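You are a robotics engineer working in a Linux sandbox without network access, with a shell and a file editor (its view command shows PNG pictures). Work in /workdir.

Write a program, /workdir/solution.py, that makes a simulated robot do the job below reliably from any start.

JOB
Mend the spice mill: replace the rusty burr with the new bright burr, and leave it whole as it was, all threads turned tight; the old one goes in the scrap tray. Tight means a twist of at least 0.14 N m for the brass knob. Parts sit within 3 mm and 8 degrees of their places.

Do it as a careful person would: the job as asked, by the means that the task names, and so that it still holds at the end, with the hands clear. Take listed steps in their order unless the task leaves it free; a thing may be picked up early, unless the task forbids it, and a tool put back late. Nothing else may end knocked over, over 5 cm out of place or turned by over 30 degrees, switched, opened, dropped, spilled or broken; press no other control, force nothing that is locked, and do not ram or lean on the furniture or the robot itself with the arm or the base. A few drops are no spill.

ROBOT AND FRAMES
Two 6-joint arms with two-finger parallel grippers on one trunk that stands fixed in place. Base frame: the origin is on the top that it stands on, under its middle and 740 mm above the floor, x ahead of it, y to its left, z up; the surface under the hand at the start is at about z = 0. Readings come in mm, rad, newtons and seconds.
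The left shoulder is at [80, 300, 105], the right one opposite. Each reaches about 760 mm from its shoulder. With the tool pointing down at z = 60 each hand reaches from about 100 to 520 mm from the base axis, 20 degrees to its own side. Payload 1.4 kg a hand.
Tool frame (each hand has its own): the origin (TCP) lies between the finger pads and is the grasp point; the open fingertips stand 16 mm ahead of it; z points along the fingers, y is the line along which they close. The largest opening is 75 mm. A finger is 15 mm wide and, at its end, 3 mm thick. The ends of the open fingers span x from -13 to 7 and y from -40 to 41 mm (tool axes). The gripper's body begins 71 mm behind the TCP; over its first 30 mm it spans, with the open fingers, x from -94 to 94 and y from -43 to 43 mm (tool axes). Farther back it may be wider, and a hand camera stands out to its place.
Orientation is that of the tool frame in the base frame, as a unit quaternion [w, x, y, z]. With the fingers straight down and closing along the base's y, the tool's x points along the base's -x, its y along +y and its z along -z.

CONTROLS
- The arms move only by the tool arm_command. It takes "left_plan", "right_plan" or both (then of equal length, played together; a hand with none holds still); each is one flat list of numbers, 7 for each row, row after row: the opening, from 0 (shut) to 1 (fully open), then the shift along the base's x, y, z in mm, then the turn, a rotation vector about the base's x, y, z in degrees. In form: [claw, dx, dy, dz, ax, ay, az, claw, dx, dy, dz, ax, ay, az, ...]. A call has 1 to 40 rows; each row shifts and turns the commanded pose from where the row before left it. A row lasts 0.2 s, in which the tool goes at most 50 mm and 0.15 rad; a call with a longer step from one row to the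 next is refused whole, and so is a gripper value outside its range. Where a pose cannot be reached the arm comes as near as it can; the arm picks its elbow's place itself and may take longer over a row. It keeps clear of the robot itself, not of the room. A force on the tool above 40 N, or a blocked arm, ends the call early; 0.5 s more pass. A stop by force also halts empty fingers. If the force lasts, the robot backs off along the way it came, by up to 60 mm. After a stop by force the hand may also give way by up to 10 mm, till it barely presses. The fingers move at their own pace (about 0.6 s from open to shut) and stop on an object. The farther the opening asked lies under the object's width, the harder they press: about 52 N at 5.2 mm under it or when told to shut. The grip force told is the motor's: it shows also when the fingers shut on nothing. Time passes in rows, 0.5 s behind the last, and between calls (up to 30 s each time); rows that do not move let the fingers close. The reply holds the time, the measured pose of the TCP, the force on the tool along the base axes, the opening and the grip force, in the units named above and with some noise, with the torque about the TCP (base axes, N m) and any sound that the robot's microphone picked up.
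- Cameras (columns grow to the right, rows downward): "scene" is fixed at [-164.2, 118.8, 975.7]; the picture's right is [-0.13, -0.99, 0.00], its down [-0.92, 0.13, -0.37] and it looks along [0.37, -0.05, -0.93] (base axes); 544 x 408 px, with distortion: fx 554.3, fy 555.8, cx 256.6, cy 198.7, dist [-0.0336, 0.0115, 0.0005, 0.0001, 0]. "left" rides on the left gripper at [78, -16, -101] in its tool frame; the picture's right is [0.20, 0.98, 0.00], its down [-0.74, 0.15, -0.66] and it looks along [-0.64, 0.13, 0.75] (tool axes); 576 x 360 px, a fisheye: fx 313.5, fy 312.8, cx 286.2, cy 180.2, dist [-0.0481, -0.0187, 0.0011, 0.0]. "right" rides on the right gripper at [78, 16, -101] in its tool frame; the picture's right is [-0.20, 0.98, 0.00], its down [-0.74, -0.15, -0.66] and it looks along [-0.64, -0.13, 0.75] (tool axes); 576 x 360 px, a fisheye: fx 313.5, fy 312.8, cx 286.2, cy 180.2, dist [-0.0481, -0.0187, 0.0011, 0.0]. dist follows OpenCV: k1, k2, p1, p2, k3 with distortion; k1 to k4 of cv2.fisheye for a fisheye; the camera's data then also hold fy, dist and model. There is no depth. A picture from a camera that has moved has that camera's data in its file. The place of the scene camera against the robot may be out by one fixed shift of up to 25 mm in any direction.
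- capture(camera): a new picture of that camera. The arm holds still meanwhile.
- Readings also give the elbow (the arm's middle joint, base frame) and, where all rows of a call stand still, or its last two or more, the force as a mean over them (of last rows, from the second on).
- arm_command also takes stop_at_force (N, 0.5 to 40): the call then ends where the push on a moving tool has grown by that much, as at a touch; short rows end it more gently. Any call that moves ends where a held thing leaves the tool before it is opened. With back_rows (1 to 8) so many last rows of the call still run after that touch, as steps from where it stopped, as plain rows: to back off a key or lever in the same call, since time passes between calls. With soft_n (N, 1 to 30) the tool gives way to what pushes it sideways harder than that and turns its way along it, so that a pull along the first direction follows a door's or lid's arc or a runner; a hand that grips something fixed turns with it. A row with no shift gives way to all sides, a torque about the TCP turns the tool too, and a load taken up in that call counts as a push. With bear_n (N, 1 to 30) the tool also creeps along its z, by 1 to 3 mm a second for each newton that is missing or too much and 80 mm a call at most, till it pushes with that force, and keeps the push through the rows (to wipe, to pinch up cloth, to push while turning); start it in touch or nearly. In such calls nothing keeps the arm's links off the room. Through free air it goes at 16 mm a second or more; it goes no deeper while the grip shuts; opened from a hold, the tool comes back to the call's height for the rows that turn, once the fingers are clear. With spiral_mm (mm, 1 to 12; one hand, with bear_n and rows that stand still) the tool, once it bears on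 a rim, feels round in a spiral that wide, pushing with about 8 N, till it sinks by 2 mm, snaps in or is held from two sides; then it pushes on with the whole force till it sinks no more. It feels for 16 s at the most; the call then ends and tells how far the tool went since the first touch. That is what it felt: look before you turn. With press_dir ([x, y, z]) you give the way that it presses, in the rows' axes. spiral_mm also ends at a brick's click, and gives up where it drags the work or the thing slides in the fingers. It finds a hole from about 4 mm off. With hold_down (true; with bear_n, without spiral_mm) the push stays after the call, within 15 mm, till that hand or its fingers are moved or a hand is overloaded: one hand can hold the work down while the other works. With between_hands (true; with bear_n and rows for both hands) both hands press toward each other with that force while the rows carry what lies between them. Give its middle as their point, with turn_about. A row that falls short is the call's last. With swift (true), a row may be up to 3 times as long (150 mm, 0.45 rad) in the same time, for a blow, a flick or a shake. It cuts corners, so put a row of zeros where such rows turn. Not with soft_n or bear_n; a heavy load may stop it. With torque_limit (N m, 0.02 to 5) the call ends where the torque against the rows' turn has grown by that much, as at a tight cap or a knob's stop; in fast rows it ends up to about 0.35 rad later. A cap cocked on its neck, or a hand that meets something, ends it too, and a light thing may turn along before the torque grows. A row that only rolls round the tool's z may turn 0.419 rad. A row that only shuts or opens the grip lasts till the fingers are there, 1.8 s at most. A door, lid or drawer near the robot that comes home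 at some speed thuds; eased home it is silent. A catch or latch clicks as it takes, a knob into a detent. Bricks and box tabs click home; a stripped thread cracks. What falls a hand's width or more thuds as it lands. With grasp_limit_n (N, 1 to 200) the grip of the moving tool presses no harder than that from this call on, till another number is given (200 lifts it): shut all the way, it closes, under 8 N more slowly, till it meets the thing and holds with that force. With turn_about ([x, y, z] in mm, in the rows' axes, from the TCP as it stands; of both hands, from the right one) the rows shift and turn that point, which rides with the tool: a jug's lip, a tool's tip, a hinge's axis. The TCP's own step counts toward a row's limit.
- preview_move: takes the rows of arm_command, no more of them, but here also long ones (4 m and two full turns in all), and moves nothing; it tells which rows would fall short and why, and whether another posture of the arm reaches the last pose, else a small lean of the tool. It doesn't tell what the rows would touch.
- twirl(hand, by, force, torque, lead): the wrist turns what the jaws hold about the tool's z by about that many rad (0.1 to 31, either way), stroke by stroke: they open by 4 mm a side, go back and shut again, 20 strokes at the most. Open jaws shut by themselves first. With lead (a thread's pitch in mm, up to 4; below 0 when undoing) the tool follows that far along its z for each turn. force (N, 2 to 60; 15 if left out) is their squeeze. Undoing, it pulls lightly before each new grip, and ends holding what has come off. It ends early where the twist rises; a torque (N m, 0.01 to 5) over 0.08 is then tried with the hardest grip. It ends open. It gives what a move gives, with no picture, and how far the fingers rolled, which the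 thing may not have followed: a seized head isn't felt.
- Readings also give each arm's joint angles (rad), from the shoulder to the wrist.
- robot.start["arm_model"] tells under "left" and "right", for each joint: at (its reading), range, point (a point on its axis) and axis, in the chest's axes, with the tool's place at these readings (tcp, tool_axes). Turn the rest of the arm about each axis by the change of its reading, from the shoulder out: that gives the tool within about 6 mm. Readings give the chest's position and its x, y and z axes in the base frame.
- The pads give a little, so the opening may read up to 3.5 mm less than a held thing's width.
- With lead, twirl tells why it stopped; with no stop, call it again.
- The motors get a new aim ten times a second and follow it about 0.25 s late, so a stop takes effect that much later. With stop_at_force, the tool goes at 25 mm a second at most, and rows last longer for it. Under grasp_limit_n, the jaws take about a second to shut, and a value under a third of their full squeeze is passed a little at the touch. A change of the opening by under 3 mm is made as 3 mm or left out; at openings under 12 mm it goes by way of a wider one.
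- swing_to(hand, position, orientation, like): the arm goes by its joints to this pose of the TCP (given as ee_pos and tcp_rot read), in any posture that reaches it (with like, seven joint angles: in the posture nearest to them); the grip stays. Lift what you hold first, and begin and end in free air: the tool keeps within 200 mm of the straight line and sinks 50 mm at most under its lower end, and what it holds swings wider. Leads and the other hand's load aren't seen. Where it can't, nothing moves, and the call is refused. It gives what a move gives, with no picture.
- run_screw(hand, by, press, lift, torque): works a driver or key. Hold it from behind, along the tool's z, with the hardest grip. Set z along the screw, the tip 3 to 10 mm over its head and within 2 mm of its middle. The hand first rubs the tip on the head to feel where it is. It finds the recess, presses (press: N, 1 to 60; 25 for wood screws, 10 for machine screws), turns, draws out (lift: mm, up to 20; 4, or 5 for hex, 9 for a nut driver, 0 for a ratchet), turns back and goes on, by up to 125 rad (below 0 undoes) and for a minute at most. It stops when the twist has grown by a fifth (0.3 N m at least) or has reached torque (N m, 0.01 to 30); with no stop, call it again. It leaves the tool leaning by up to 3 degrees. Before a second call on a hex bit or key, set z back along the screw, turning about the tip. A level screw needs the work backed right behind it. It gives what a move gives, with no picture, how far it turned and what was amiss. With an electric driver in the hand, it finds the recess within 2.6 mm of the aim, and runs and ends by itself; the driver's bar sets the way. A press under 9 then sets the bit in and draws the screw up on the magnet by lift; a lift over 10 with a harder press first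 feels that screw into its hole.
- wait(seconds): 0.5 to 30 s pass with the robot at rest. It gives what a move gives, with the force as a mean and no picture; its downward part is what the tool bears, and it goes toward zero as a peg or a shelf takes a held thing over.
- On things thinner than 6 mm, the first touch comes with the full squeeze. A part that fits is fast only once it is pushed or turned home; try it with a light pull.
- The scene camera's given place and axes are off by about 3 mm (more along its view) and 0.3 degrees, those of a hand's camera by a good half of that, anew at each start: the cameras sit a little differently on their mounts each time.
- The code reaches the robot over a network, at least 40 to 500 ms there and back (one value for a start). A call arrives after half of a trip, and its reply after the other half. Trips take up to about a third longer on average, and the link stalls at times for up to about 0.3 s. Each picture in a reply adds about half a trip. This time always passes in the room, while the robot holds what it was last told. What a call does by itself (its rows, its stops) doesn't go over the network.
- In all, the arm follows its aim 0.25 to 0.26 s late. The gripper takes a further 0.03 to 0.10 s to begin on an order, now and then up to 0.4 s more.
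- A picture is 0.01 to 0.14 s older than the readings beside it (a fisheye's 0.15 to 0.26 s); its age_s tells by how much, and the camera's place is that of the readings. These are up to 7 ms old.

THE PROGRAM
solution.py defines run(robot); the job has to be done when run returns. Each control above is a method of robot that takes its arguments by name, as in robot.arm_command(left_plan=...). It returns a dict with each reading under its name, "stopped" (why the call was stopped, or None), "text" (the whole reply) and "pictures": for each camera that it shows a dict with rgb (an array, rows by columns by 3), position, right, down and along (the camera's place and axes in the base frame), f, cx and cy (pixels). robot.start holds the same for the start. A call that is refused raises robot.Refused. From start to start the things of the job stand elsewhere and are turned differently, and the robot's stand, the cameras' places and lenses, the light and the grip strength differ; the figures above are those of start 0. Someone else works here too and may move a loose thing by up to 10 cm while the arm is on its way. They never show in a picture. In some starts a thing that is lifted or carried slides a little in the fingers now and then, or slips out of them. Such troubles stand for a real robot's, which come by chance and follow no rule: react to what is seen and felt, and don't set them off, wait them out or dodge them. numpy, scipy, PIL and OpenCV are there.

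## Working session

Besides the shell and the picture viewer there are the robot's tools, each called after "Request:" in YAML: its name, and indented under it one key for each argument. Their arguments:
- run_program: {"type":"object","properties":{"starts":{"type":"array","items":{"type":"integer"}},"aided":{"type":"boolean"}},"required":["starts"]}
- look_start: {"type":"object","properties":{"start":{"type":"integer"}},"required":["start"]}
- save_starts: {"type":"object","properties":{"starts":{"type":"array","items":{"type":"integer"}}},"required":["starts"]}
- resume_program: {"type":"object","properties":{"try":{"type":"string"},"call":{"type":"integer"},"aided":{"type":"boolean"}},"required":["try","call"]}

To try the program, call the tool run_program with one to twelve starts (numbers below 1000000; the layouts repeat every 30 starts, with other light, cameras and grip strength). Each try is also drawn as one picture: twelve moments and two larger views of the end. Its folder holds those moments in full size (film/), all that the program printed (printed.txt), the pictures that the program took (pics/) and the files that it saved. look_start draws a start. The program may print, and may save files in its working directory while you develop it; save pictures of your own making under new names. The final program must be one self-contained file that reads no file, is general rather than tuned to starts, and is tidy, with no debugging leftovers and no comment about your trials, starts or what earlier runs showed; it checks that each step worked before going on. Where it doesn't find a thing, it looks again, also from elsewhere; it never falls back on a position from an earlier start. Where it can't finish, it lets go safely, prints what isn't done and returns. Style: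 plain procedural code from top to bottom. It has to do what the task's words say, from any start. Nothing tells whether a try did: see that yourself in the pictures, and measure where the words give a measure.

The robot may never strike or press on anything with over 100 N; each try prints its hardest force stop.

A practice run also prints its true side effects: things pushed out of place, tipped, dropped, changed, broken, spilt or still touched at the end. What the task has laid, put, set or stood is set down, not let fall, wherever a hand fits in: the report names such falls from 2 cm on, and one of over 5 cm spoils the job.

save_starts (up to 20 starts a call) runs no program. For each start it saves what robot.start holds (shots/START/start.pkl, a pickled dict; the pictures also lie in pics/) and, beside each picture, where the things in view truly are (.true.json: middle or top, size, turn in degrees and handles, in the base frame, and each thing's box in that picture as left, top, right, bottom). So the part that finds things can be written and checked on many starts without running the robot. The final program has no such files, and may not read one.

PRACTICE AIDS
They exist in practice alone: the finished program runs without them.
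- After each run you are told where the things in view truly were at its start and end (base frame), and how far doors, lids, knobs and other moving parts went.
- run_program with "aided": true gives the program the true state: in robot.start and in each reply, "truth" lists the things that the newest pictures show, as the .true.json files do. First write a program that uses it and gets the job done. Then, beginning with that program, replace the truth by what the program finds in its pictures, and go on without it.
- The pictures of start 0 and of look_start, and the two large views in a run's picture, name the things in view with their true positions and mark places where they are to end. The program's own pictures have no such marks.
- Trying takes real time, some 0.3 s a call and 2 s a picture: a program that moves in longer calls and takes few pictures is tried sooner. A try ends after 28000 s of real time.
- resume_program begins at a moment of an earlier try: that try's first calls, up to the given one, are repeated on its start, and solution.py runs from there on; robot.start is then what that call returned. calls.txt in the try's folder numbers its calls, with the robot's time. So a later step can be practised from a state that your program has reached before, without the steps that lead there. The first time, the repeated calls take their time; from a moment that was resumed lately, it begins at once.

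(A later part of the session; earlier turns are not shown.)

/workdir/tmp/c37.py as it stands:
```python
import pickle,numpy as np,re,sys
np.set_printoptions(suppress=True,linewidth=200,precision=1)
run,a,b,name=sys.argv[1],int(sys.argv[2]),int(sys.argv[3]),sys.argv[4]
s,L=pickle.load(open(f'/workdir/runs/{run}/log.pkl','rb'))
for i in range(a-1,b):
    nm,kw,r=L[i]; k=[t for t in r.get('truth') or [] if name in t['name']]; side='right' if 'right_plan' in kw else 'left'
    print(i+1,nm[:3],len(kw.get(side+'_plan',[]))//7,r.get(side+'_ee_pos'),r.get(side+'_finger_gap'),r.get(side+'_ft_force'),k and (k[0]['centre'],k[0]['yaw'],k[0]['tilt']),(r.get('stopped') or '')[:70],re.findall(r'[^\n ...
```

```bash
cd /workdir && python3 tmp/c37.py 046_start433 160 185 rusty 2>&1 | head -60; ls runs | tail -14
```

```text
160 arm 5 [187.2, 87.8, 115.7] 42.0 [1.2, -2.5, 1.3] ([185.0, 80.0, 78.0], -90.0, 0)  []
161 arm 5 [186.5, 87.7, 115.3] 42.0 [0.0, 0.6, 1.3] ([185.0, 80.0, 78.0], -90.0, 0)  []
162 arm 5 [185.9, 87.6, 114.8] 42.0 [0.8, 0.5, 1.2] ([185.0, 80.0, 78.0], -90.0, 0)  []
163 arm 7 [189.1, 81.3, 91.6] 42.0 [-0.4, 0.3, 1.8] ([185.0, 80.0, 78.0], -90.0, 0)  []
164 arm 3 [189.4, 81.3, 91.6] 42.0 [0.4, -0.6, 1.8] ([185.0, 80.0, 78.0], -90.0, 0)  []
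165 arm 3 [188.6, 80.8, 91.6] 20.1 [1.4, -1.5, 2.8] ([185.0, 80.0, 78.0], -84.0, 0)  []
166 arm 17 [190.0, 80.0, 188.8] 14.7 [-1.3, 2.9, -7.0] ([184.0, 81.0, 139.0], -61.0, 1)  []
167 arm 20 [195.0, 49.1, 190.9] 0.0 [1.0, -2.3, 0.9] ([185.0, 80.0, 78.0], -149.0, 1) stopped in row 9 (left hand): the force on the tool passed its limit a []
168 arm 3 [194.1, 54.7, 193.4] 0.0 [1.2, -4.3, 3.0] ([185.0, 80.0, 78.0], -149.0, 0)  []
169 arm 3 [194.1, 54.8, 193.4] 50.1 [-0.1, -2.6, 1.2] ([185.0, 80.0, 78.0], -149.0, 0)  []
170 arm 20 [194.1, 54.8, 193.4] 50.1 [0.9, -2.8, 1.2] ([185.0, 80.0, 78.0], -149.0, 0)  []
171 arm 2 [194.1, 54.9, 193.4] 50.1 [1.3, -3.7, 1.2] ([185.0, 80.0, 78.0], -149.0, 0)  []
172 arm 3 [194.1, 54.9, 193.4] 50.1 [0.6, -3.3, 1.7] ([185.0, 80.0, 78.0], -149.0, 0)  []
173 arm 3 [194.1, 55.0, 193.4] 50.1 [0.6, -3.1, 1.0] ([185.0, 80.0, 78.0], -149.0, 0)  []
174 arm 20 [194.1, 55.1, 193.4] 50.1 [0.6, -3.1, 1.3] ([185.0, 80.0, 78.0], -149.0, 0)  []
175 arm 2 [194.1, 55.1, 193.4] 50.1 [0.5, -3.8, 1.0] ([185.0, 80.0, 78.0], -149.0, 0)  []
176 arm 3 [194.1, 55.1, 193.4] 50.1 [1.1, -3.8, 2.2] ([185.0, 80.0, 78.0], -149.0, 0)  []
177 arm 3 [194.1, 55.2, 193.4] 50.1 [1.1, -3.0, 1.2] ([185.0, 80.0, 78.0], -149.0, 0)  []
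178 arm 20 [194.4, 55.2, 193.4] 50.1 [1.0, -2.3, 2.0] ([185.0, 80.0, 78.0], -149.0, 0)  []
179 arm 2 [194.4, 55.2, 193.4] 50.1 [-0.3, -3.1, 1.0] ([185.0, 80.0, 78.0], -149.0, 0)  []
180 arm 3 [194.4, 55.2, 193.4] 50.1 [0.9, -3.1, 1.4] ([185.0, 80.0, 78.0], -149.0, 0)  []
181 arm 3 [194.4, 55.3, 193.4] 50.1 [1.0, -2.5, 1.9] ([185.0, 80.0, 78.0], -149.0, 0)  []
182 arm 20 [194.4, 55.4, 193.4] 50.1 [1.4, -2.9, 1.5] ([185.0, 80.0, 78.0], -149.0, 0)  []
183 arm 2 [194.4, 55.4, 193.4] 50.1 [0.4, -1.7, 2.6] ([185.0, 80.0, 78.0], -149.0, 0)  []
184 arm 3 [194.4, 55.4, 193.4] 50.1 [0.9, -3.2, 1.7] ([185.0, 80.0, 78.0], -149.0, 0)  []
185 arm 3 [194.4, 55.5, 193.4] 50.1 [0.8, -2.3, 0.9] ([185.0, 80.0, 78.0], -149.0, 0)  []
045_start431
045_start432
046_start420
046_start422
046_start423
046_start425
046_start426
046_start427
046_start428
046_start429
046_start430
046_start433
046_start434
046_start435
```

```bash
cd /workdir && wc -l dev/*.py && cat dev/b_arm.py
```

```text
    88 dev/a_geom.py
   238 dev/b_arm.py
   149 dev/c_shapes.py
   280 dev/d_vision.py
   306 dev/e_plan.py
    17 dev/ex1.py
    24 dev/ex10.py
    22 dev/ex11.py
    16 dev/ex12.py
    26 dev/ex13.py
    37 dev/ex14.py
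    23 dev/ex15.py
     9 dev/ex16.py
    12 dev/ex17.py
    34 dev/ex18.py
    25 dev/ex2.py
    16 dev/ex3.py
    23 dev/ex4.py
    21 dev/ex5.py
    15 dev/ex6.py
    26 dev/ex7.py
    60 dev/ex8.py
    24 dev/ex9.py
   487 dev/f_find.py
   236 dev/g_hand.py
   442 dev/h_job.py
    98 dev/harness.py
    35 dev/lib0.py
    79 dev/vis0.py
  2868 total
# ---------------------------------------------------------------- the arms

MOVING = [0, 1, 3, 4, 5, 6]
DEAD_BAND = np.radians([[-0.35, -1.0, -1.15, -0.75, -0.75, -0.9], [0.4, 0.6, 0.65, 0.75, 0.75, 0.9]])
STIFFNESS = np.array([80.0, 80.0, 80.0, 10.0, 10.0, 7.0])
FULL_GAP, LEAST_ELBOW = 75.0, 0.45
CAMERA_MOUNT = {"left": frame(rot([-0.5994, -0.4881, 1.3039]), (77.8, -16.1, -101.2)),
                "right": frame(rot([-0.5152, -0.6325, 1.6899]), (77.5, 15.9, -100.4))}


def new_arm(robot, side):
    model = robot.start["arm_model"][side]
    chest = np.array(robot.start["chest position"])
    arm = SimpleNamespace(
        robot=robot, side=side,
        at=np.array(model["at"])[MOVING], limits=np.array(model["range"])[MOVING],
        points=np.array(model["point"])[MOVING] + chest, axes=unit(np.array(model["axis"])[MOVING]),
        tool=frame(Rotation.from_matrix(np.array(model["tool_axes"]).T).as_matrix(), model["tcp"] + chest),
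        offsets=np.zeros(6), sag=np.zeros(6), opening=FULL_GAP,
        mount=CAMERA_MOUNT[side], trim=np.zeros(3), load=None, resting=False)
    arm.limits[2, 0] = LEAST_ELBOW
    take_reading(arm, robot.start)
    arm.aim = forward(arm, arm.q)[0]
    return arm


def forward(arm, q):
    """The tool's frame and the Jacobian at joint angles q."""
    T = np.eye(4)
    axes, points = [], []
    for axis, point, angle in zip(arm.axes, arm.points, q - arm.at):
        axes.append(T[:3, :3] @ axis)
        points.append(apply(T, point))
        R = rot(axis * angle)
        T = T @ frame(R, point - R @ point)
    T = T @ arm.tool
    return T, np.vstack([np.cross(axes, T[:3, 3] - np.array(points)).T, np.array(axes).T])


def inverse(arm, T, q, low=-np.inf, high=np.inf):
    """Joint angles from q on that give the frame T, and by how much (mm, degrees) they miss it.

    Where a joint meets its limit, the tool's place is kept and its orientation gives way.
    """
    scale = np.array([1, 1, 1, 25, 25, 25])
    for _ in range(40):
        now, J = forward(arm, q)
        error = difference(now, T)
        J = J * scale[:, None]
        for _ in range(2):
            step = np.linalg.solve(J.T @ J + 4 * np.eye(6), J.T @ (error * scale))
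            J[:, ((q <= low) & (step < 0)) | ((q >= high) & (step > 0))] = 0
        if np.abs(step).max() < 1e-4:
            break
        q = np.clip(q + step * min(1.0, 0.4 / np.abs(step).max()), low, high)
    return q, np.linalg.norm(error[:3]), np.degrees(np.linalg.norm(error[3:]))


def take_reading(arm, reply):
    w, x, y, z = reply[arm.side + "_tcp_rot"]
    read = frame(Rotation.from_quat([x, y, z, w]).as_matrix(), reply[arm.side + "_ee_pos"])
    arm.q = inverse(arm, read, np.array(reply[arm.side + "_joint angles"])[MOVING])[0]
    arm.gap = reply[arm.side + "_finger_gap"]
    arm.twist = reply[arm.side + "_wrist_torque"][2]
    arm.reply = reply


def pose(arm, q=None):
    """Where the tool truly is, by the calibration so far."""
    return shift(*arm.trim) @ forward(arm, (arm.q if q is None else q) + arm.offsets)[0]


def facing(arm, point):
    return heading(point[:2] - arm.points[0][:2])


def distance(arm, point):
    return np.linalg.norm(point[:2] - arm.points[0][:2])


def joints_for(arm, T, near=None, give=0.5):
    """Motor angles that truly put the tool at T, leaning by at most give degrees, or None."""
    if near is None:
        near = np.array([np.radians(facing(arm, T[:3, 3])) * arm.axes[0][2], 0.0, 1.8, 1.2, 1.57, 0.0])
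    low, high = (arm.limits + (0.035, -0.035)).T + arm.offsets
    q, off, lean = inverse(arm, shift(*-arm.trim) @ T, near + arm.offsets, low, high)
    return q - arm.offsets if off < 3 and lean < give else None


def deflection(arm):
    """How far each joint's aim lies ahead of it: the part that friction takes up, and the part that presses."""
    ahead = inverse(arm, arm.aim, arm.q)[0] - arm.q - arm.sag
    slack = np.clip(ahead, *DEAD_BAND)
    return slack, ahead - slack


def rows_to(arm, aims):
    """Rows that take the commanded pose through the joint angles aims."""
    rows, last = [], arm.aim
    for q in aims:
        wanted = forward(arm, np.clip(q + arm.sag, arm.limits[:, 0] + 0.008, arm.limits[:, 1] - 0.008))[0]
        step, last = difference(last, wanted), wanted
        parts = int(max(np.linalg.norm(step[:3]) / 48, np.linalg.norm(step[3:]) / 0.145)) + 1
        rows += [[arm.opening / FULL_GAP, *step[:3] / parts, *np.degrees(step[3:]) / parts]] * parts
    return rows


def leading(arm, path):
    """The aims that draw the joints along path: each leads its joint by the dead band."""
    aims, slack = [], deflection(arm)[0]
    for last, q in zip([arm.q, *path], path):
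        slack = np.clip(slack + 10 * (q - last), *DEAD_BAND)
        aims.append(q + slack)
    return np.array(aims)


def send(arm, rows, **options):
    """Plays rows; tells whether they were cut short. A load that has left the fingers is given up."""
    for first in range(0, len(rows), 40):
        part = np.array(rows[first:first + 40], float)
        take_reading(arm, arm.robot.arm_command(**{arm.side + "_plan": part.ravel().tolist()}, **options))
        stopped, load = bool(arm.reply["stopped"]) or "out of reach" in arm.reply["text"], arm.load
        for row in part:
            arm.aim = displaced(arm.aim, np.r_[row[1:4], np.radians(row[4:])])
        if stopped:
            arm.aim = forward(arm, arm.q)[0]
        if load and (arm.gap < load.width - 8 or "left the tool" in arm.reply["text"]):
            load.T, load.last_seen, load.mounted, arm.load = None, pose(arm)[:3, 3], False, None
            raise Trouble(f"the {load.name} slipped out of the fingers")
        if stopped:
            return True
    return False


def preview(arm, path):
    """What the robot says against a joint path."""
    frames = [arm.aim] + [forward(arm, q + arm.sag)[0] for q in path]
    steps = np.array([difference(A, B) for A, B in zip(frames, frames[1:])])
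    rows = np.c_[np.ones(len(steps)), steps[:, :3], np.degrees(steps[:, 3:])]
    return arm.robot.preview_move(**{arm.side + "_plan": rows.ravel().tolist()})["text"]


def still(arm, count=1):
    return [[arm.opening / FULL_GAP, 0, 0, 0, 0, 0, 0]] * count


def glide(arm, aims):
    """Moves through free air, and back again if it is stopped. Where the joints come to rest tells how they sag."""
    way = np.array([arm.q, *aims])
    if send(arm, rows_to(arm, aims) + still(arm)):
        send(arm, rows_to(arm, way[:np.argmin(np.abs(way - arm.q).max(1)) + 1][::-1]) + still(arm))
        raise Trouble(f"the {arm.side} arm was stopped on its way")
    arm.sag = np.clip(arm.sag + deflection(arm)[1], -0.04, 0.04)


def follow(arm, path):
    glide(arm, leading(arm, within_reach(arm, path)))


def trace(arm, frames, start=None, give=8.0):
    """Joint path through frames, or None if it leaves the arm's reach."""
    path = [arm.q if start is None else start]
    for T in frames:
        path.append(joints_for(arm, T, path[-1], give))
        if path[-1] is None:
            return None
    return path[1:]


def between(A, B, stride=25.0):
    """Frames on the straight way from A to B."""
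    d = difference(A, B)
    count = int(max(np.linalg.norm(d[:3]) / stride, np.linalg.norm(d[3:]) / min(0.1, stride / 200))) + 1
    return [displaced(A, d * k / count) for k in range(1, count + 1)]


def within_reach(arm, path):
    if path is None:
        raise Trouble(f"a place is out of the {arm.side} arm's reach")
    return path


def nudge(arm, q):
    """A small, slow correction toward the joint angles q."""
    (slack, strain), way, middle = deflection(arm), q - arm.q, DEAD_BAND.mean(0)
    edge = np.where(way > 0, DEAD_BAND[1], DEAD_BAND[0])
    first = arm.q + slack + strain
    last = arm.q + np.where(np.abs(way) > 0.002, 0.9 * way + 0.95 * edge, middle + 0.6 * (slack - middle))
    glide(arm, [first + (last - first) * part for part in (0.44, 0.75, 0.94, 1.0)])


def move(arm, T, within=None, stride=25.0, give=8.0):
    """Straight move through free air; within (mm) asks for corrections till the tool is that near."""
    before, stalls = np.inf, 0
    for count in range(7):
        path = within_reach(arm, trace(arm, between(pose(arm), T, stride), give=give))
        error = difference(pose(arm), pose(arm, path[-1]))
        size = max(np.linalg.norm(error[:3]), 80 * np.linalg.norm(error[3:]))
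        stalls += size > max(2.0, 0.8 * before)
        if (count and within is None) or (within and size < within + 0.1 * count) or stalls > 1:
            return
        if size < 8:
            nudge(arm, path[-1])
        else:
            follow(arm, path)
        before = size


def push(arm, stages, **options):
    """Leads the tool through stages, (frame, force, rows), while it bears on what it touches with that force."""
    frames, forces, before, last = [], [], pose(arm), np.zeros(3)
    for T, force, count in stages:
        for part in np.arange(1, count + 1) / count:
            frames.append(displaced(before, difference(before, T) * part))
            forces.append(last + (force - last) * part)
        before, last = T, force
    path = within_reach(arm, trace(arm, frames))
    fading = np.maximum(1 - np.arange(1, len(path) + 1) / stages[0][2], 0)
    leads = np.array([forward(arm, q)[1][:3].T @ force / 1000 / STIFFNESS for q, force in zip(path, forces)])
    aims = leading(arm, path) + leads + fading[:, None] * deflection(arm)[1]
    return send(arm, rows_to(arm, aims) + still(arm), **options)


def bearing(arm):
    """How far below the tool its aim lies, friction apart."""
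    return pose(arm)[2, 3] - pose(arm, arm.q + deflection(arm)[1])[2, 3]


def relax(arm):
    """Stops bearing on whatever the tool touches."""
    send(arm, rows_to(arm, [arm.q + 0.5 * (deflection(arm)[0] + DEAD_BAND.mean(0))]) + still(arm, 2))


def set_opening(arm, opening, **options):
    arm.opening = opening
    send(arm, still(arm, 3), **options)
```

```bash
cd /workdir && cat dev/g_hand.py
```

```text
# ---------------------------------------------------------------- taking things and setting them down

def lose(thing):
    thing.T, thing.last_seen, thing.mounted = None, apply(thing.T, thing.middle), False


def upright(thing):
    return tilt(thing.T) < 15


def relocate(job, thing, view):
    """Corrects a loose thing's frame by a close picture; tells whether the thing is about where it was noted."""
    near = apply(thing.T, thing.middle)
    T = spot_bore(job, view, near) if thing is job.things.bright and upright(thing) else None
    if T is None:
        T = spot_lying(job, view, thing, near)
    if T is None:
        lose(thing)
    else:
        thing.T = settled(thing, T, apply(T, thing.points)[:, 2].min())
    return T is not None


def in_hand_look(arm, view):
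    """Measures how the load sits in the fingers, where it may have slid or swung; tells whether it was seen well."""
    thing = arm.load
    jaws = jaw_frame(thing.in_hand, thing.grip)
    view = changed(view, camera=inv(jaws) @ arm.mount, hidden=placed(gripper(arm.gap), inv(jaws)))
    first, pads = inv(jaws) @ gripped(thing.in_hand, thing.grip), apply(inv(jaws), (0, 0, 8))
    slides = np.array([(x, 0, z) for x in np.arange(-7, 7.1, 1) for z in np.arange(-14, 7.1, 1)])
    strength, starts = edge_strength(view), []
    for swing in range(-30, 31, 3):
        T = shift(*pads) @ frame(rot([0, np.radians(swing), 0])) @ shift(*-pads) @ first
        scores = likeness(view, strength, [(thing.shape, None)], T, slides, view.hidden)
        scores -= 0.002 * (np.linalg.norm(slides, axis=1) + abs(swing) / 2)
        starts.append((scores.max(), shift(*slides[np.argmax(scores)]) @ T))
    starts = [first] + [T for _, T in sorted(starts, key=lambda start: -start[0])[:3]]
    found = max((fit([view], thing.parts, T, (3, 0.4, 3, 0.5, 4, 8), (2, 2, 2, 2)) for T in starts),
                key=lambda one: one.support)
    if found.support > 0.5:
        thing.in_hand = jaws @ found.T
    return found


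def foot(arm):
    """The frame of the thing in the hand."""
    return pose(arm) @ arm.load.in_hand


def holder(job, thing):
    return next((arm for arm in job.arms if arm.load is thing), None)


def close_on(arm, thing, width, force=200):
    set_opening(arm, 0, grasp_limit_n=force)
    if abs(arm.gap - width) > min(18 if in_mill(thing) else 6, 0.7 * width):
        set_opening(arm, width + 20)
        lose(thing)
        raise Trouble(f"the fingers did not close on the {thing.name}")


def take_hold(arm, thing, grip):
    thing.in_hand, thing.grip, thing.width, arm.load = gripped(inv(pose(arm)) @ thing.T, grip), grip, arm.gap, thing


def confirm(job, thing, view):
    """Brings a thing's place against the hand up to date by a close picture; tells whether it still lies as noted."""
    noted = thing.T
    if near_to(noted[:3, 3], job.mill[:3, 3], 130):
        sight_mill(job, view)
    hidden = np.mean(visible(view, apply(noted, thing.points), placed(MILL, job.mill))) < 0.3
    if thing.mounted or in_mill(thing) or hidden:
        return True
    return relocate(job, thing, view) and abs(tilt(thing.T) - tilt(noted)) < 20


def take(job, thing, planned):
    """Goes to a thing, looks at it once more and grips it; tells whether it still lay as noted."""
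    def change(grasp):
        return np.linalg.norm(difference(planned.G, grasp.G) * (1, 1, 1, 50, 50, 50))

    arm = planned.arm
    set_opening(arm, opening_for(thing, planned.grip))
    go(job, arm, backed(planned.G), give=13)
    if not confirm(job, thing, look(arm)):
        return False
    grasp = min(grasps(thing, [planned.grip], [planned.lean]), key=change, default=None)
    if grasp is None or change(grasp) > 15 or not (thing.mounted or allowed(job, arm, grasp.G)):
        return False
    move(arm, grasp.G @ shift(z=-24), within=1.2)
    if push(arm, [(grasp.G, 0 * UP, 6)]):
        raise Trouble(f"the hand was stopped short of the {thing.name}")
    relax(arm)
    close_on(arm, thing, grasp.grip.width)
    take_hold(arm, thing, grasp.grip)
    return True


def lift(arm, rise, outward=np.zeros(3)):
    """Draws the load up."""
    start = pose(arm)
    for pull in (0.5, 4, 8):
        push(arm, [(shift(*rise * (UP + outward)) @ start, pull * UP, int(rise / 7) + 2)])
        if pose(arm)[2, 3] > start[2, 3] + rise - 7:
            arm.load.mounted = False
            return
    raise Trouble(f"the {arm.load.name} does not come up")


def lower(arm, T):
    """Lowers the load to T, or a little farther, till it rests; gives its height above T."""
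    for depth in (1, 6, 11):
        goal = shift(z=-depth) @ T @ inv(arm.load.in_hand)
        push(arm, [(goal, 0 * UP, int(max(pose(arm)[2, 3] - goal[2, 3], 0) / 6) + 3), (goal, -3 * UP, 2)])
        if bearing(arm) > 2.5:
            break
    relax(arm)
    return foot(arm)[2, 3] - T[2, 3]


def let_go(arm):
    thing = arm.load
    thing.T, arm.load = foot(arm), None
    set_opening(arm, thing.width + 20)
    move(arm, backed(pose(arm)), stride=12, give=30)


def set_down(job, arm, T):
    """Puts the load down at T and looks whether it has stayed there."""
    thing, planned = arm.load, T @ inv(arm.load.in_hand)
    go(job, arm, shift(z=28) @ planned, give=12)
    in_hand_look(arm, look(arm))
    if not above_table(T @ inv(thing.in_hand)):
        T = resting(thing, planned @ thing.in_hand, np.r_[apply(T, thing.middle)[:2], floor_at(job, T[:3, 3])])
    move(arm, shift(z=14) @ T @ inv(thing.in_hand), within=2, give=15)
    if lower(arm, T) > 10:
        lift(arm, 30)
        raise Trouble(f"something is in the way of the {thing.name}")
    let_go(arm)
    thing.T = settled(thing, thing.T, floor_at(job, apply(T, thing.middle)))
    relocate(job, thing, look(arm))


def place_for(job, arm, thing, in_hand, spots, tilts, liked=lambda T: True):
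    """A frame on one of spots in which level jaws can put the thing down, with the first of tilts that can be had."""
    attitudes = [frame((tool_pose((0, 0, 0), 0, lean) @ in_hand)[:3, :3]) for lean in range(-56, 61, 2)]
    attitudes = [T for T in attitudes if abs(apply(T, thing.middle * (1, 1, 0))[2]) < 15]
    for wanted in tilts:
        for attitude in sorted(attitudes, key=lambda T: abs(tilt(T) - wanted))[::2]:
            if abs(tilt(attitude) - wanted) < 17:
                options = places(job, arm, thing, in_hand, spots, attitude)
                first = next(options, None)
                if first is not None:
                    return first if liked(first) else next(filter(liked, islice(options, 0, 160, 4)), first)
    return None


def righting_grasp(job, thing):
    """A grasp by which a fallen thing can be turned a quarter turn toward upright, or None."""
    def rights(arm, in_hand):
        wanted = 90 if tilt(thing.T) > 130 else 0
        return place_for(job, arm, thing, in_hand, free_spots(job, arm, thing), [wanted]) is not None

    return choose_grasp(job, thing, thing.grips, (44, 38, 32, -34, -28), rights)


def park(job, arm):
    """Puts the load down on the table: upright, or else such that it can be righted next."""
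    def handy(T):
        thing.T = settled(thing, T, 0)
        return upright(thing) or righting_grasp(job, thing) is not None

    thing, held = arm.load, foot(arm)
    spots = free_spots(job, arm, thing)
    T = place_for(job, arm, thing, thing.in_hand, spots, map(tilt, thing.rests), handy)
    thing.T = held
    for lean in (0, 20, -20, 40):
        if T is None:
            T = next(places(job, arm, thing, thing.in_hand, spots, tool_pose((0, 0, 0), 0, lean) @ thing.in_hand), None)
    if T is None:
        raise Trouble(f"there is no free place for the {thing.name}")
    set_down(job, arm, T)


def shove(job, thing):
    """Pushes a thing out of a narrow place with the fingertips."""
    planned, noted = choose_shove(job, thing), apply(thing.T, thing.middle)
    if planned is None:
        raise Trouble(f"no hand can get at the {thing.name} where it lies")
    arm = planned.arm
    set_opening(arm, 50)
    go(job, arm, backed(planned.first), give=13)
    if confirm(job, thing, look(arm)) and np.linalg.norm(apply(thing.T, thing.middle) - noted) < 20:
        correction = shift(*apply(thing.T, thing.middle) - noted)
        set_opening(arm, 0, grasp_limit_n=10)
        move(arm, correction @ planned.first @ shift(z=-24), within=2)
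        lose(thing)
        thing.last_seen = thing.last_seen + planned.way
        push(arm, [(correction @ planned.first, 0 * UP, 6), (correction @ planned.last, 0 * UP, 16)])
        relax(arm)
        move(arm, backed(pose(arm)), stride=12, give=30)


def rearrange(job, thing):
    """Turns a fallen thing toward upright; where no hand can do that, moves it to a better place."""
    leans, crank = (0, 15, -15, 30, -30, 44), job.things.crank
    grasp = None if upright(thing) or in_mill(thing) else righting_grasp(job, thing)
    for grips in (thing.grips, thing.spare_grips):
        grasp = grasp or choose_grasp(job, thing, grips, leans, lambda *_: True)
    if grasp is None and crank.mounted and near_to(thing.T[:3, 3], job.mill[:3, 3], 130):
        take_off_crank(job)
    elif grasp is None:
        shove(job, thing)
    elif take(job, thing, grasp):
        threaded = near_to(thing.T[:3, 3], job.mill[:3, 3], 10) and tilt(thing.T) < 60
        outward = unit((apply(thing.T, thing.middle) - job.mill[:3, 3]) * (1, 1, 0))
        lift(grasp.arm, 40 if in_mill(thing) else 25, 0.45 * outward * (in_mill(thing) and not threaded))
        park(job, grasp.arm)


def fetch(job, thing, leans, serves, arms=None, lying=False):
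    """Takes a thing such that serves(arm, in_hand) holds, after righting it unless it may be lying; gives the arm."""
    for _ in range(12):
        if thing.T is None:
            find(job, thing)
        ready = (lying or upright(thing)) and not in_mill(thing)
        grasp = choose_grasp(job, thing, thing.grips, leans, serves, arms) if ready else None
        if grasp is None:
            rearrange(job, thing)
        elif take(job, thing, grasp):
            return grasp.arm
        else:
            job.failures += 1
    raise Trouble(f"the {thing.name} cannot be taken up")
```

```bash
cd /workdir && cat dev/h_job.py
```

```text
# ---------------------------------------------------------------- the knob and its thread

PITCH, STROKE, THREAD_START = 1.25, 100.0, 122.0
KNOB_GRIP = 21.5
KNOB_IN_HAND = inv(tool_pose((0, 0, KNOB_GRIP), 0))
OFFSETS = [(0, 0), (0, 0), (-2, 0), (2, 0), (0, 2.2), (0, -2.2), (-3.8, 0), (3.8, 0)]


def turning(job, in_hand, z, first, last, pitch=0.0):
    """Tool frames that turn a thing about the mill's axis from yaw first to yaw last."""
    yaws = np.linspace(first, last, int(abs(last - first) / 7.5) + 2)[1:]
    return [on_mill(job, z + pitch * (yaw - first) / 360, yaw) @ inv(in_hand) for yaw in yaws]


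def hand_yaw(job, arm):
    ahead = facing(arm, job.mill[:3, 3])
    return ahead + wrap(heading(-pose(arm)[:3, 0]) - ahead)


def aside(G, offset):
    """The tool frame G, shifted level by offset: (ahead, left) as the hand's camera looks."""
    return shift(*apply(spin(heading(np.cross(G[:3, 1], UP))), (*offset, 0))) @ G


def take_aim(job, arm):
    """One picture from above the mill tells both how the load sits in the fingers and where the mill is."""
    view = look(arm)
    in_hand_look(arm, view)
    sight_mill(job, view)


def regrip(job, arm, yaw, force):
    """Turns the open fingers round the knob to yaw and shuts them on it."""
    knob = job.things.knob
    if abs(hand_yaw(job, arm) - yaw) > 20:
        follow(arm, trace(arm, turning(job, KNOB_IN_HAND, knob.T[2, 3], hand_yaw(job, arm), yaw)))
    move(arm, on_mill(job, knob.T[2, 3], yaw) @ inv(KNOB_IN_HAND), within=1.5, stride=10)
    close_on(arm, knob, 30, force)


def reach_knob(job, arm, yaw):
    def above(height):
        return on_mill(job, job.things.knob.T[2, 3] + height, yaw) @ inv(KNOB_IN_HAND)

    set_opening(arm, 44)
    go(job, arm, above(32), give=20)
    sight_mill(job, look(arm))
    move(arm, above(23), within=2.5, give=20)
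    move(arm, above(6), stride=10, give=12)
    sight_knob(job, arm)


def sight_knob(job, arm):
    """Corrects the hand's place by a close picture of the knob on the shaft."""
    knob, view = job.things.knob, look(arm)
    T = slide(view, knob.parts, knob.T, 16, view.hidden)[0]
    found = fit([view], knob.parts, T, (3, 3, 3, 3, 3, 1), (8, 6, 4, 2, 2))
    if found.support < 0.55:
        lose(knob)
        raise Trouble("the knob is not seen on the shaft")
    arm.trim = arm.trim + apply(knob.T, (0, 0, 14)) - apply(found.T, (0, 0, 14))


def comes_up(job, arm):
    """Pulls at the knob; tells whether it comes along."""
    start = pose(arm)
    for rise, least in ((13, 3), (19, 11)):
        if arm.gap > 22:
            push(arm, [(shift(z=rise) @ start, 2.5 * UP, 5)])
        if arm.gap <= 22:
            lose(job.things.knob)
            raise Trouble("the knob slipped out of the fingers")
        if pose(arm)[2, 3] - start[2, 3] < least:
            relax(arm)
            return False
    return True


def unscrew_knob(job):
    knob, arm = job.things.knob, nearest_arm(job)
    ahead = facing(arm, job.mill[:3, 3])
    if knob.mounted:
        reach_knob(job, arm, ahead - STROKE)
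        for _ in range(20):
            regrip(job, arm, ahead - STROKE, 200)
            z = knob.T[2, 3]
            push(arm, [(T, 1.0 * UP, 1) for T in turning(job, KNOB_IN_HAND, z, ahead - STROKE, ahead + STROKE, PITCH)])
            knob.T = on_mill(job, min(z + PITCH * STROKE / 180, THREAD_START))
            if comes_up(job, arm):
                knob.T, knob.mounted = pose(arm) @ KNOB_IN_HAND, False
                take_hold(arm, knob, knob.grips[0])
                break
            set_opening(arm, 44)
        else:
            raise Trouble("the knob does not come off")
    if holder(job, knob):
        park(job, holder(job, knob))


def start_thread(job, arm):
    """Sets the held knob on the shaft and turns it till the thread holds it."""
    knob, ahead = arm.load, facing(arm, job.mill[:3, 3])
    first, last = ahead + STROKE, ahead - STROKE
    for offset in OFFSETS:
        go(job, arm, on_mill(job, 145, first) @ inv(KNOB_IN_HAND), give=20)
        take_aim(job, arm)
        if knob.in_hand[2, 2] > -0.99:
            break
        level = frame(KNOB_IN_HAND[:3, :3], knob.in_hand[:3, 3])
        above = on_mill(job, SHAFT_TIP + 5, first) @ inv(level)
        beside = aside(above, offset) @ inv(above)
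        move(arm, beside @ above, within=0.8)
        touch = shift(z=-5.5) @ beside @ above
        push(arm, [(touch, -3 * UP, 5), (touch, -3 * UP, 2)])
        push(arm, [(beside @ T, -3 * UP, 1) for T in turning(job, level, foot(arm)[2, 3], first, last, PITCH)])
        relax(arm)
        if not comes_up(job, arm):
            knob.T, knob.mounted, arm.load = on_mill(job, THREAD_START - 0.7), True, None
            set_opening(arm, 44)
            return sight_knob(job, arm)
        follow(arm, trace(arm, turning(job, level, SHAFT_TIP + 12, last, first), give=20))
    park(job, arm)
    raise Trouble("the knob does not catch its thread")


def tighten(job, arm):
    """Turns the knob on in small steps; tells whether the twist has grown to well above what is asked."""
    regrip(job, arm, facing(arm, job.mill[:3, 3]) + 60, 200)
    twists = []
    while len(twists) < 24 and not (len(twists) > 2 and min(twists[-2:]) > 0.42):
        send(arm, [[0, 0, 0, 0, 0, 0, -1.25]] * 2 + still(arm, 2))
        twists.append(arm.twist)
    set_opening(arm, 44)
    return len(twists) < 24 or max(twists) > 0.5


def fit_knob(job):
    knob, arm = job.things.knob, nearest_arm(job)
    ahead = facing(arm, job.mill[:3, 3])
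    if knob.mounted and knob.T[2, 3] > THREAD_START - 2:
        unscrew_knob(job)
    if knob.mounted:
        reach_knob(job, arm, ahead + STROKE)
    else:
        fetch(job, knob, (0,), lambda *_: True, [arm])
        lift(arm, 25)
        if not seated(job.things.crank):
            park(job, arm)
            return [fit_crank, fit_knob]
        start_thread(job, arm)
    for _ in range(24):
        regrip(job, arm, ahead + STROKE, 10)
        z = knob.T[2, 3]
        frames = turning(job, KNOB_IN_HAND, z, ahead + STROKE, ahead - STROKE, PITCH)
        stopped = push(arm, [(T, 0 * UP, 1) for T in frames], torque_limit=0.15)
        relax(arm)
        set_opening(arm, 44)
        knob.T = on_mill(job, max(z - PITCH * (ahead + STROKE - hand_yaw(job, arm)) / 360, KNOB_SEAT))
        if (stopped and z < KNOB_SEAT + 3 or z <= KNOB_SEAT) and tighten(job, arm):
            knob.T = on_mill(job, KNOB_SEAT)
            return move(arm, backed(pose(arm)), stride=12, give=40)
    raise Trouble("the knob does not get tight")


# ---------------------------------------------------------------- crank and burrs

def by_the_eye(job, yaw):
    """The test for a grasp by which the crank, pointing along yaw, can be moved along the shaft."""
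    return lambda arm, in_hand: (np.linalg.norm(in_hand[:3, 3]) < 30
                                 and can_lift(job, arm, in_hand, yaw, CRANK_SEAT, SHAFT_TIP + 16))


def take_off_crank(job):
    crank = job.things.crank
    if crank.mounted:
        find_on_shaft(job, crank)
        if not crank.mounted:
            raise Trouble("the crank is not seen on the mill")
        arm = fetch(job, crank, (0, 10, 20, 30), by_the_eye(job, heading(crank.T[:3, 0])))
        lift(arm, max(SHAFT_TIP + 14 - foot(arm)[2, 3], 25))
        park(job, arm)


def scrapped(job):
    rusty = job.things.rusty
    return rusty.T is not None and floor_at(job, apply(rusty.T, rusty.middle)) > 0


def scrap_rusty_burr(job):
    rusty = job.things.rusty

    def place(arm, in_hand):
        spots = [(abs(x) / 20, apply(job.tray, (x, 0, TRAY_FLOOR))) for x in (0, -18, 18)]
        return place_for(job, arm, rusty, in_hand, spots, [tilt(rest) for rest in rusty.rests])

    def serves(arm, in_hand):
        free = not rusty.mounted or can_lift(job, arm, in_hand, heading(rusty.T[:3, 0]), BURR_SEAT, SHAFT_TIP + 18)
        return free and place(arm, in_hand) is not None

    if scrapped(job) and (job.laid or job.failures > 3):
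        return
    job.laid = False
    find_tray(job)
    arm = fetch(job, rusty, (20, 15, 25, 30, 35) if upright(rusty) else (0, 15, 30), serves, lying=True)
    lift(arm, SHAFT_TIP + 16 - foot(arm)[2, 3] if rusty.mounted else 25)
    T = place(arm, rusty.in_hand)
    if T is None:
        raise Trouble("the hand cannot get to the tray")
    set_down(job, arm, T)
    job.laid = True
    if not scrapped(job):
        raise Trouble("the rusty burr is not seen in the tray")


def thread_burr(job, arm, yaw):
    """Brings the held burr over the tip of the shaft; gives the tool's frame for the burr's seat."""
    burr = arm.load
    for offset in OFFSETS:
        hover = on_mill(job, SHAFT_TIP + 20, yaw) @ inv(burr.in_hand) @ shift(24, 0, -10)
        if offset is OFFSETS[0]:
            go(job, arm, hover, give=15)
        else:
            move(arm, hover, give=15)
        take_aim(job, arm)
        tip = aside(on_mill(job, SHAFT_TIP, yaw) @ inv(burr.in_hand), offset)
        move(arm, shift(z=14) @ tip, within=3)
        move(arm, shift(z=6) @ tip, within=0.7)
        push(arm, [(shift(z=-4) @ tip, -1 * UP, 5), (shift(z=-7) @ tip, -2 * UP, 3)])
        if foot(arm)[2, 3] < SHAFT_TIP - 6:
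            burr.mounted = True
            return shift(z=BURR_SEAT - SHAFT_TIP) @ tip
        move(arm, shift(z=12) @ tip)
    raise Trouble("the bright burr does not go onto the shaft")


def seat_burr(arm, G):
    """Slides the burr down the shaft to the tool's frame G, and stirs it where it catches on the way."""
    push(arm, [(shift(z=14) @ G, -1 * UP, int(abs(pose(arm)[2, 3] - G[2, 3]) / 7) + 1), (G, -1 * UP, 7)])
    for radius in (2, 4, 6):
        height = pose(arm)[2, 3] - G[2, 3]
        if height > 4:
            circle = [shift(radius * np.cos(a), radius * np.sin(a), height - 2) @ G for a in np.arange(14) * np.pi / 6]
            push(arm, [(T, -1.5 * UP, 1) for T in circle] + [(G, -1 * UP, 5)])
    push(arm, [(G, -3 * UP, 3)])
    relax(arm)


def fit_burr(job):
    burr = job.things.bright

    def yaws(arm, in_hand):
        return [yaw for yaw in job.crank_yaw + np.arange(0, 360, 90)
                if can_lift(job, arm, in_hand, yaw, BURR_SEAT, SHAFT_TIP + 20)]

    if seated(burr):
        return
    arm = fetch(job, burr, (18, 12, 24, 30, 36), lambda arm, in_hand: yaws(arm, in_hand) and in_hand[2, 2] < -0.7)
    if burr.mounted:
        G = on_mill(job, BURR_SEAT, heading(burr.T[:3, 0])) @ inv(burr.in_hand)
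    else:
        lift(arm, 25)
        yaw = min(yaws(arm, burr.in_hand) or [job.crank_yaw],
                  key=lambda yaw: awkwardness(arm, on_mill(job, 0, yaw) @ inv(burr.in_hand)))
        G = thread_burr(job, arm, yaw)
    seat_burr(arm, G)
    let_go(arm)
    find_on_shaft(job, burr)
    if not seated(burr):
        raise Trouble("the bright burr is not seen in its seat")


def fit_crank(job):
    """Dips one corner of the crank's eye beside the burr's square, draws it against the square and levels it."""
    crank, burr = job.things.crank, job.things.bright
    if seated(crank):
        return
    take_off_crank(job)
    if not seated(burr):
        return [fit_burr, fit_crank]
    square_at = job.crank_yaw + wrap(heading(burr.T[:3, 0]) - job.crank_yaw, 90)
    arm = fetch(job, crank, (0, 10, 20, 30), by_the_eye(job, square_at))
    lift(arm, 25)
    sx, sy = np.where(apply(inv(on_mill(job, 0, square_at)), arm.points[0])[:2] > 0, 1, -1)

    def at(z, yaw, out=0.0, dip=0.0):
        askew = frame(rot(np.radians([-sy * dip, sx * dip, 0])), (sx * out, sy * out, 0))
        return on_mill(job, z, yaw) @ askew @ inv(crank.in_hand)

    for yaw in square_at + np.array([0, 0, 3, -3, 6, -6]):
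        go(job, arm, at(SHAFT_TIP + 22, yaw), give=15)
        take_aim(job, arm)
        move(arm, at(SHAFT_TIP + 7, yaw, 0.5, 8), within=1.2, give=12)
        push(arm, [(at(119, yaw, 0.5, 8), -1 * UP, 5)])
        if foot(arm)[2, 3] < SHAFT_TIP - 3:
            inward = spin(yaw)[:3, :3] @ unit(np.array([-sx, -sy, 0]))
            push(arm, [(at(118, yaw, 3.5, 8), -1.5 * inward, 4), (at(113.5, yaw, 3.5, 8), -1.5 * inward - 3 * UP, 4),
                       (at(113.5, yaw, 2.5, 8), -4 * UP, 2), (at(112, yaw, -1.2, 8), 5 * inward - 4 * UP, 8),
                       (at(107, yaw, -1, 4), 3 * inward - 5 * UP, 6), (at(CRANK_SEAT, yaw), -6 * UP, 6)])
            if foot(arm)[2, 3] < CRANK_SEAT + 4:
                break
        push(arm, [(at(SHAFT_TIP + 10, yaw), 0 * UP, 6)])
    else:
        park(job, arm)
        find_on_shaft(job, burr)
        raise Trouble("the crank does not go onto the burr's square")
    z, crank.mounted = foot(arm)[2, 3], True
    push(arm, [(T, -3 * UP, 2) for T in turning(job, crank.in_hand, z, yaw, job.crank_yaw)])
    relax(arm)
    let_go(arm)
    find_on_shaft(job, crank)
    if not seated(crank):
        raise Trouble("the crank is not seen in its seat")


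def turn_crank(job, turn):
    """Takes the handle between the open fingers and leads the crank round by turn degrees."""
    crank, arm = job.things.crank, nearest_arm(job)
    first = heading(crank.T[:3, 0])
    forks = [inv(tool_pose((70, 0, 36), yaw)) for yaw in (0, 180)]
    fork = min(forks, key=lambda in_hand: awkwardness(arm, on_mill(job, 0, first + turn / 2) @ inv(in_hand)))
    set_opening(arm, 45)
    go(job, arm, backed(crank.T @ inv(fork)), give=25)
    move(arm, crank.T @ inv(fork), within=2.5, stride=10, give=15)
    set_opening(arm, 25)
    push(arm, [(T, 0 * UP, 2) for T in turning(job, fork, CRANK_SEAT, first, first + turn)])
    set_opening(arm, 45)
    move(arm, backed(pose(arm)), stride=12, give=30)


# ---------------------------------------------------------------- the job

def new_job(robot):
    return SimpleNamespace(robot=robot, arms=[new_arm(robot, side) for side in ("left", "right")], things=new_things(),
                           mill=None, tray=None, crank_yaw=None, laid=False, sightings=[], unknown=[],
                           background=[leaning([(NEAR_SIDE, -900), (NEAR_SIDE, 900)])],
                           failures=0, random=np.random.default_rng(0))


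def wake_up(job):
    for arm in job.arms:
        wake(arm)


def survey(job):
    views = find_mill(job) + study_mill(job)
    find_tray(job, views)
    map_background(job, views)
    find(job, job.things.bright, views)


def inspect_mill(job):
    """Checks that crank and knob sit as they did, and turns the crank back if it has been turned."""
    crank, knob = job.things.crank, job.things.knob
    for _ in range(6):
        views = find_on_shaft(job, crank)
        T = spot_on_shaft(job, knob, views[-2:])
        if not crank.mounted or T is None:
            raise Trouble("crank and knob are not seen on the mill")
        if T[2, 3] > KNOB_SEAT + 3.5:
            knob.T = T
            return [unscrew_knob, fit_crank, fit_knob, inspect_mill]
        turn = wrap(job.crank_yaw - heading(crank.T[:3, 0]))
        if abs(turn) < 5:
            return []
        turn_crank(job, np.clip(turn, -60, 60))
    raise Trouble("the crank does not point as it did")


def inspect_tray(job):
    find_tray(job)
    lose(job.things.rusty)
    find(job, job.things.rusty)
    return [] if scrapped(job) else [scrap_rusty_burr, inspect_tray]


def put_in_order(job):
    """Leaves both hands empty and at rest."""
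    for arm in job.arms:
        if not arm.resting:
            relax(arm)
            if arm.load is None:
                set_opening(arm, np.clip(arm.gap, 50, FULL_GAP))
            else:
                if arm.load.mounted:
                    lift(arm, SHAFT_TIP + 16 - foot(arm)[2, 3])
                park(job, arm)
            retire(job, arm)


def let_go_here(job):
    """Where no proper place can be reached: lowers each load till it meets something, and opens the fingers."""
    for arm in job.arms:
        if arm.load:
            height = max(apply(foot(arm), arm.load.points)[:, 2].min(), 0)
            push(arm, [(shift(z=-height) @ pose(arm), 0 * UP, int(height / 6) + 2)], stop_at_force=10)
            let_go(arm)


def gather(job):
    """Finds the parts that have been lost, and takes out what has fallen into the mill."""
    for _ in range(8):
        for thing in lost(job):
            find(job, thing)
        fallen = [thing for thing in vars(job.things).values() if in_mill(thing)]
        if not fallen:
            return
        rearrange(job, max(fallen, key=lambda thing: thing.T[2, 3]))
    raise Trouble(f"the {fallen[0].name} cannot be taken out of the mill")


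def title(step):
    return step.__name__.replace("_", " ")


def attempt(job, step):
    """Does a step, trying again after mishaps; gives the steps that it calls for next, or None if it cannot be done."""
    for job.failures in range(8):
        try:
            if job.failures:
                put_in_order(job)
            if step not in (wake_up, survey, put_in_order, let_go_here):
                gather(job)
            return step(job) or []
        except (Trouble, job.robot.Refused, np.linalg.LinAlgError) as trouble:
            print(f"{title(step)}: {trouble}")
    return None


def run(robot):
    job = new_job(robot)
    steps = [wake_up, survey, unscrew_knob, take_off_crank, scrap_rusty_burr, fit_burr, fit_crank, fit_knob,
             inspect_mill, inspect_tray]
    for _ in range(20):
        more = attempt(job, steps[0]) if steps else None
        if more is None:
            break
        steps = more + steps[1:]
    if attempt(job, put_in_order) is None:
        attempt(job, let_go_here)
    print("Not done: " + ", ".join(map(title, steps)) if steps else "The mill is mended.")
```

```bash
cd /workdir && cat tmp/c37.py; ls runs/046_start433; sed -n 160,176p runs/046_start433/calls.txt | cut -c1-420; cat runs/046_start433/printed.txt | head -40
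```

```text
import pickle,numpy as np,re,sys
np.set_printoptions(suppress=True,linewidth=200,precision=1)
run,a,b,name=sys.argv[1],int(sys.argv[2]),int(sys.argv[3]),sys.argv[4]
s,L=pickle.load(open(f'/workdir/runs/{run}/log.pkl','rb'))
for i in range(a-1,b):
    nm,kw,r=L[i]; k=[t for t in r.get('truth') or [] if name in t['name']]; side='right' if 'right_plan' in kw else 'left'
    print(i+1,nm[:3],len(kw.get(side+'_plan',[]))//7,r.get(side+'_ee_pos'),r.get(side+'_finger_gap'),r.get(side+'_ft_force'),k and (k[0]['centre'],k[0]['yaw'],k[0]['tilt']),(r.get('stopped') or '')[:70],re.findall(r'[^\n]*(?:thud|click|crack)[^\n]*',r.get('text','')))
calls.txt
dbg.txt
film
film.png
log.pkl
pics
printed.txt
solution.py
state.pkl
views.pkl
160 430.0 s arm_command
161 431.6 s arm_command
162 433.2 s arm_command
163 435.2 s arm_command
164 436.4 s arm_command
165 437.8 s arm_command
166 441.8 s arm_command
167 444.3 s arm_command
168 445.4 s arm_command
169 447.1 s arm_command
170 447.9 s arm_command
171 448.7 s arm_command
172 449.5 s arm_command
173 450.7 s arm_command
174 451.5 s arm_command
175 452.3 s arm_command
176 453.1 s arm_command
scrap rusty burr: the rusty burr slipped out of the fingers
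scrap rusty burr: the left arm was stopped on its way
scrap rusty burr: the left arm was stopped on its way
scrap rusty burr: the left arm was stopped on its way
scrap rusty burr: the left arm was stopped on its way
scrap rusty burr: the left arm was stopped on its way
scrap rusty burr: the left arm was stopped on its way
scrap rusty burr: the left arm was stopped on its way
put in order: the left arm was stopped on its way
put in order: the left arm was stopped on its way
put in order: the left arm was stopped on its way
put in order: the left arm was stopped on its way
put in order: the left arm was stopped on its way
put in order: the left arm was stopped on its way
put in order: the left arm was stopped on its way
put in order: the left arm was stopped on its way
Not done: scrap rusty burr, fit burr, fit crank, fit knob, inspect mill, inspect tray
```

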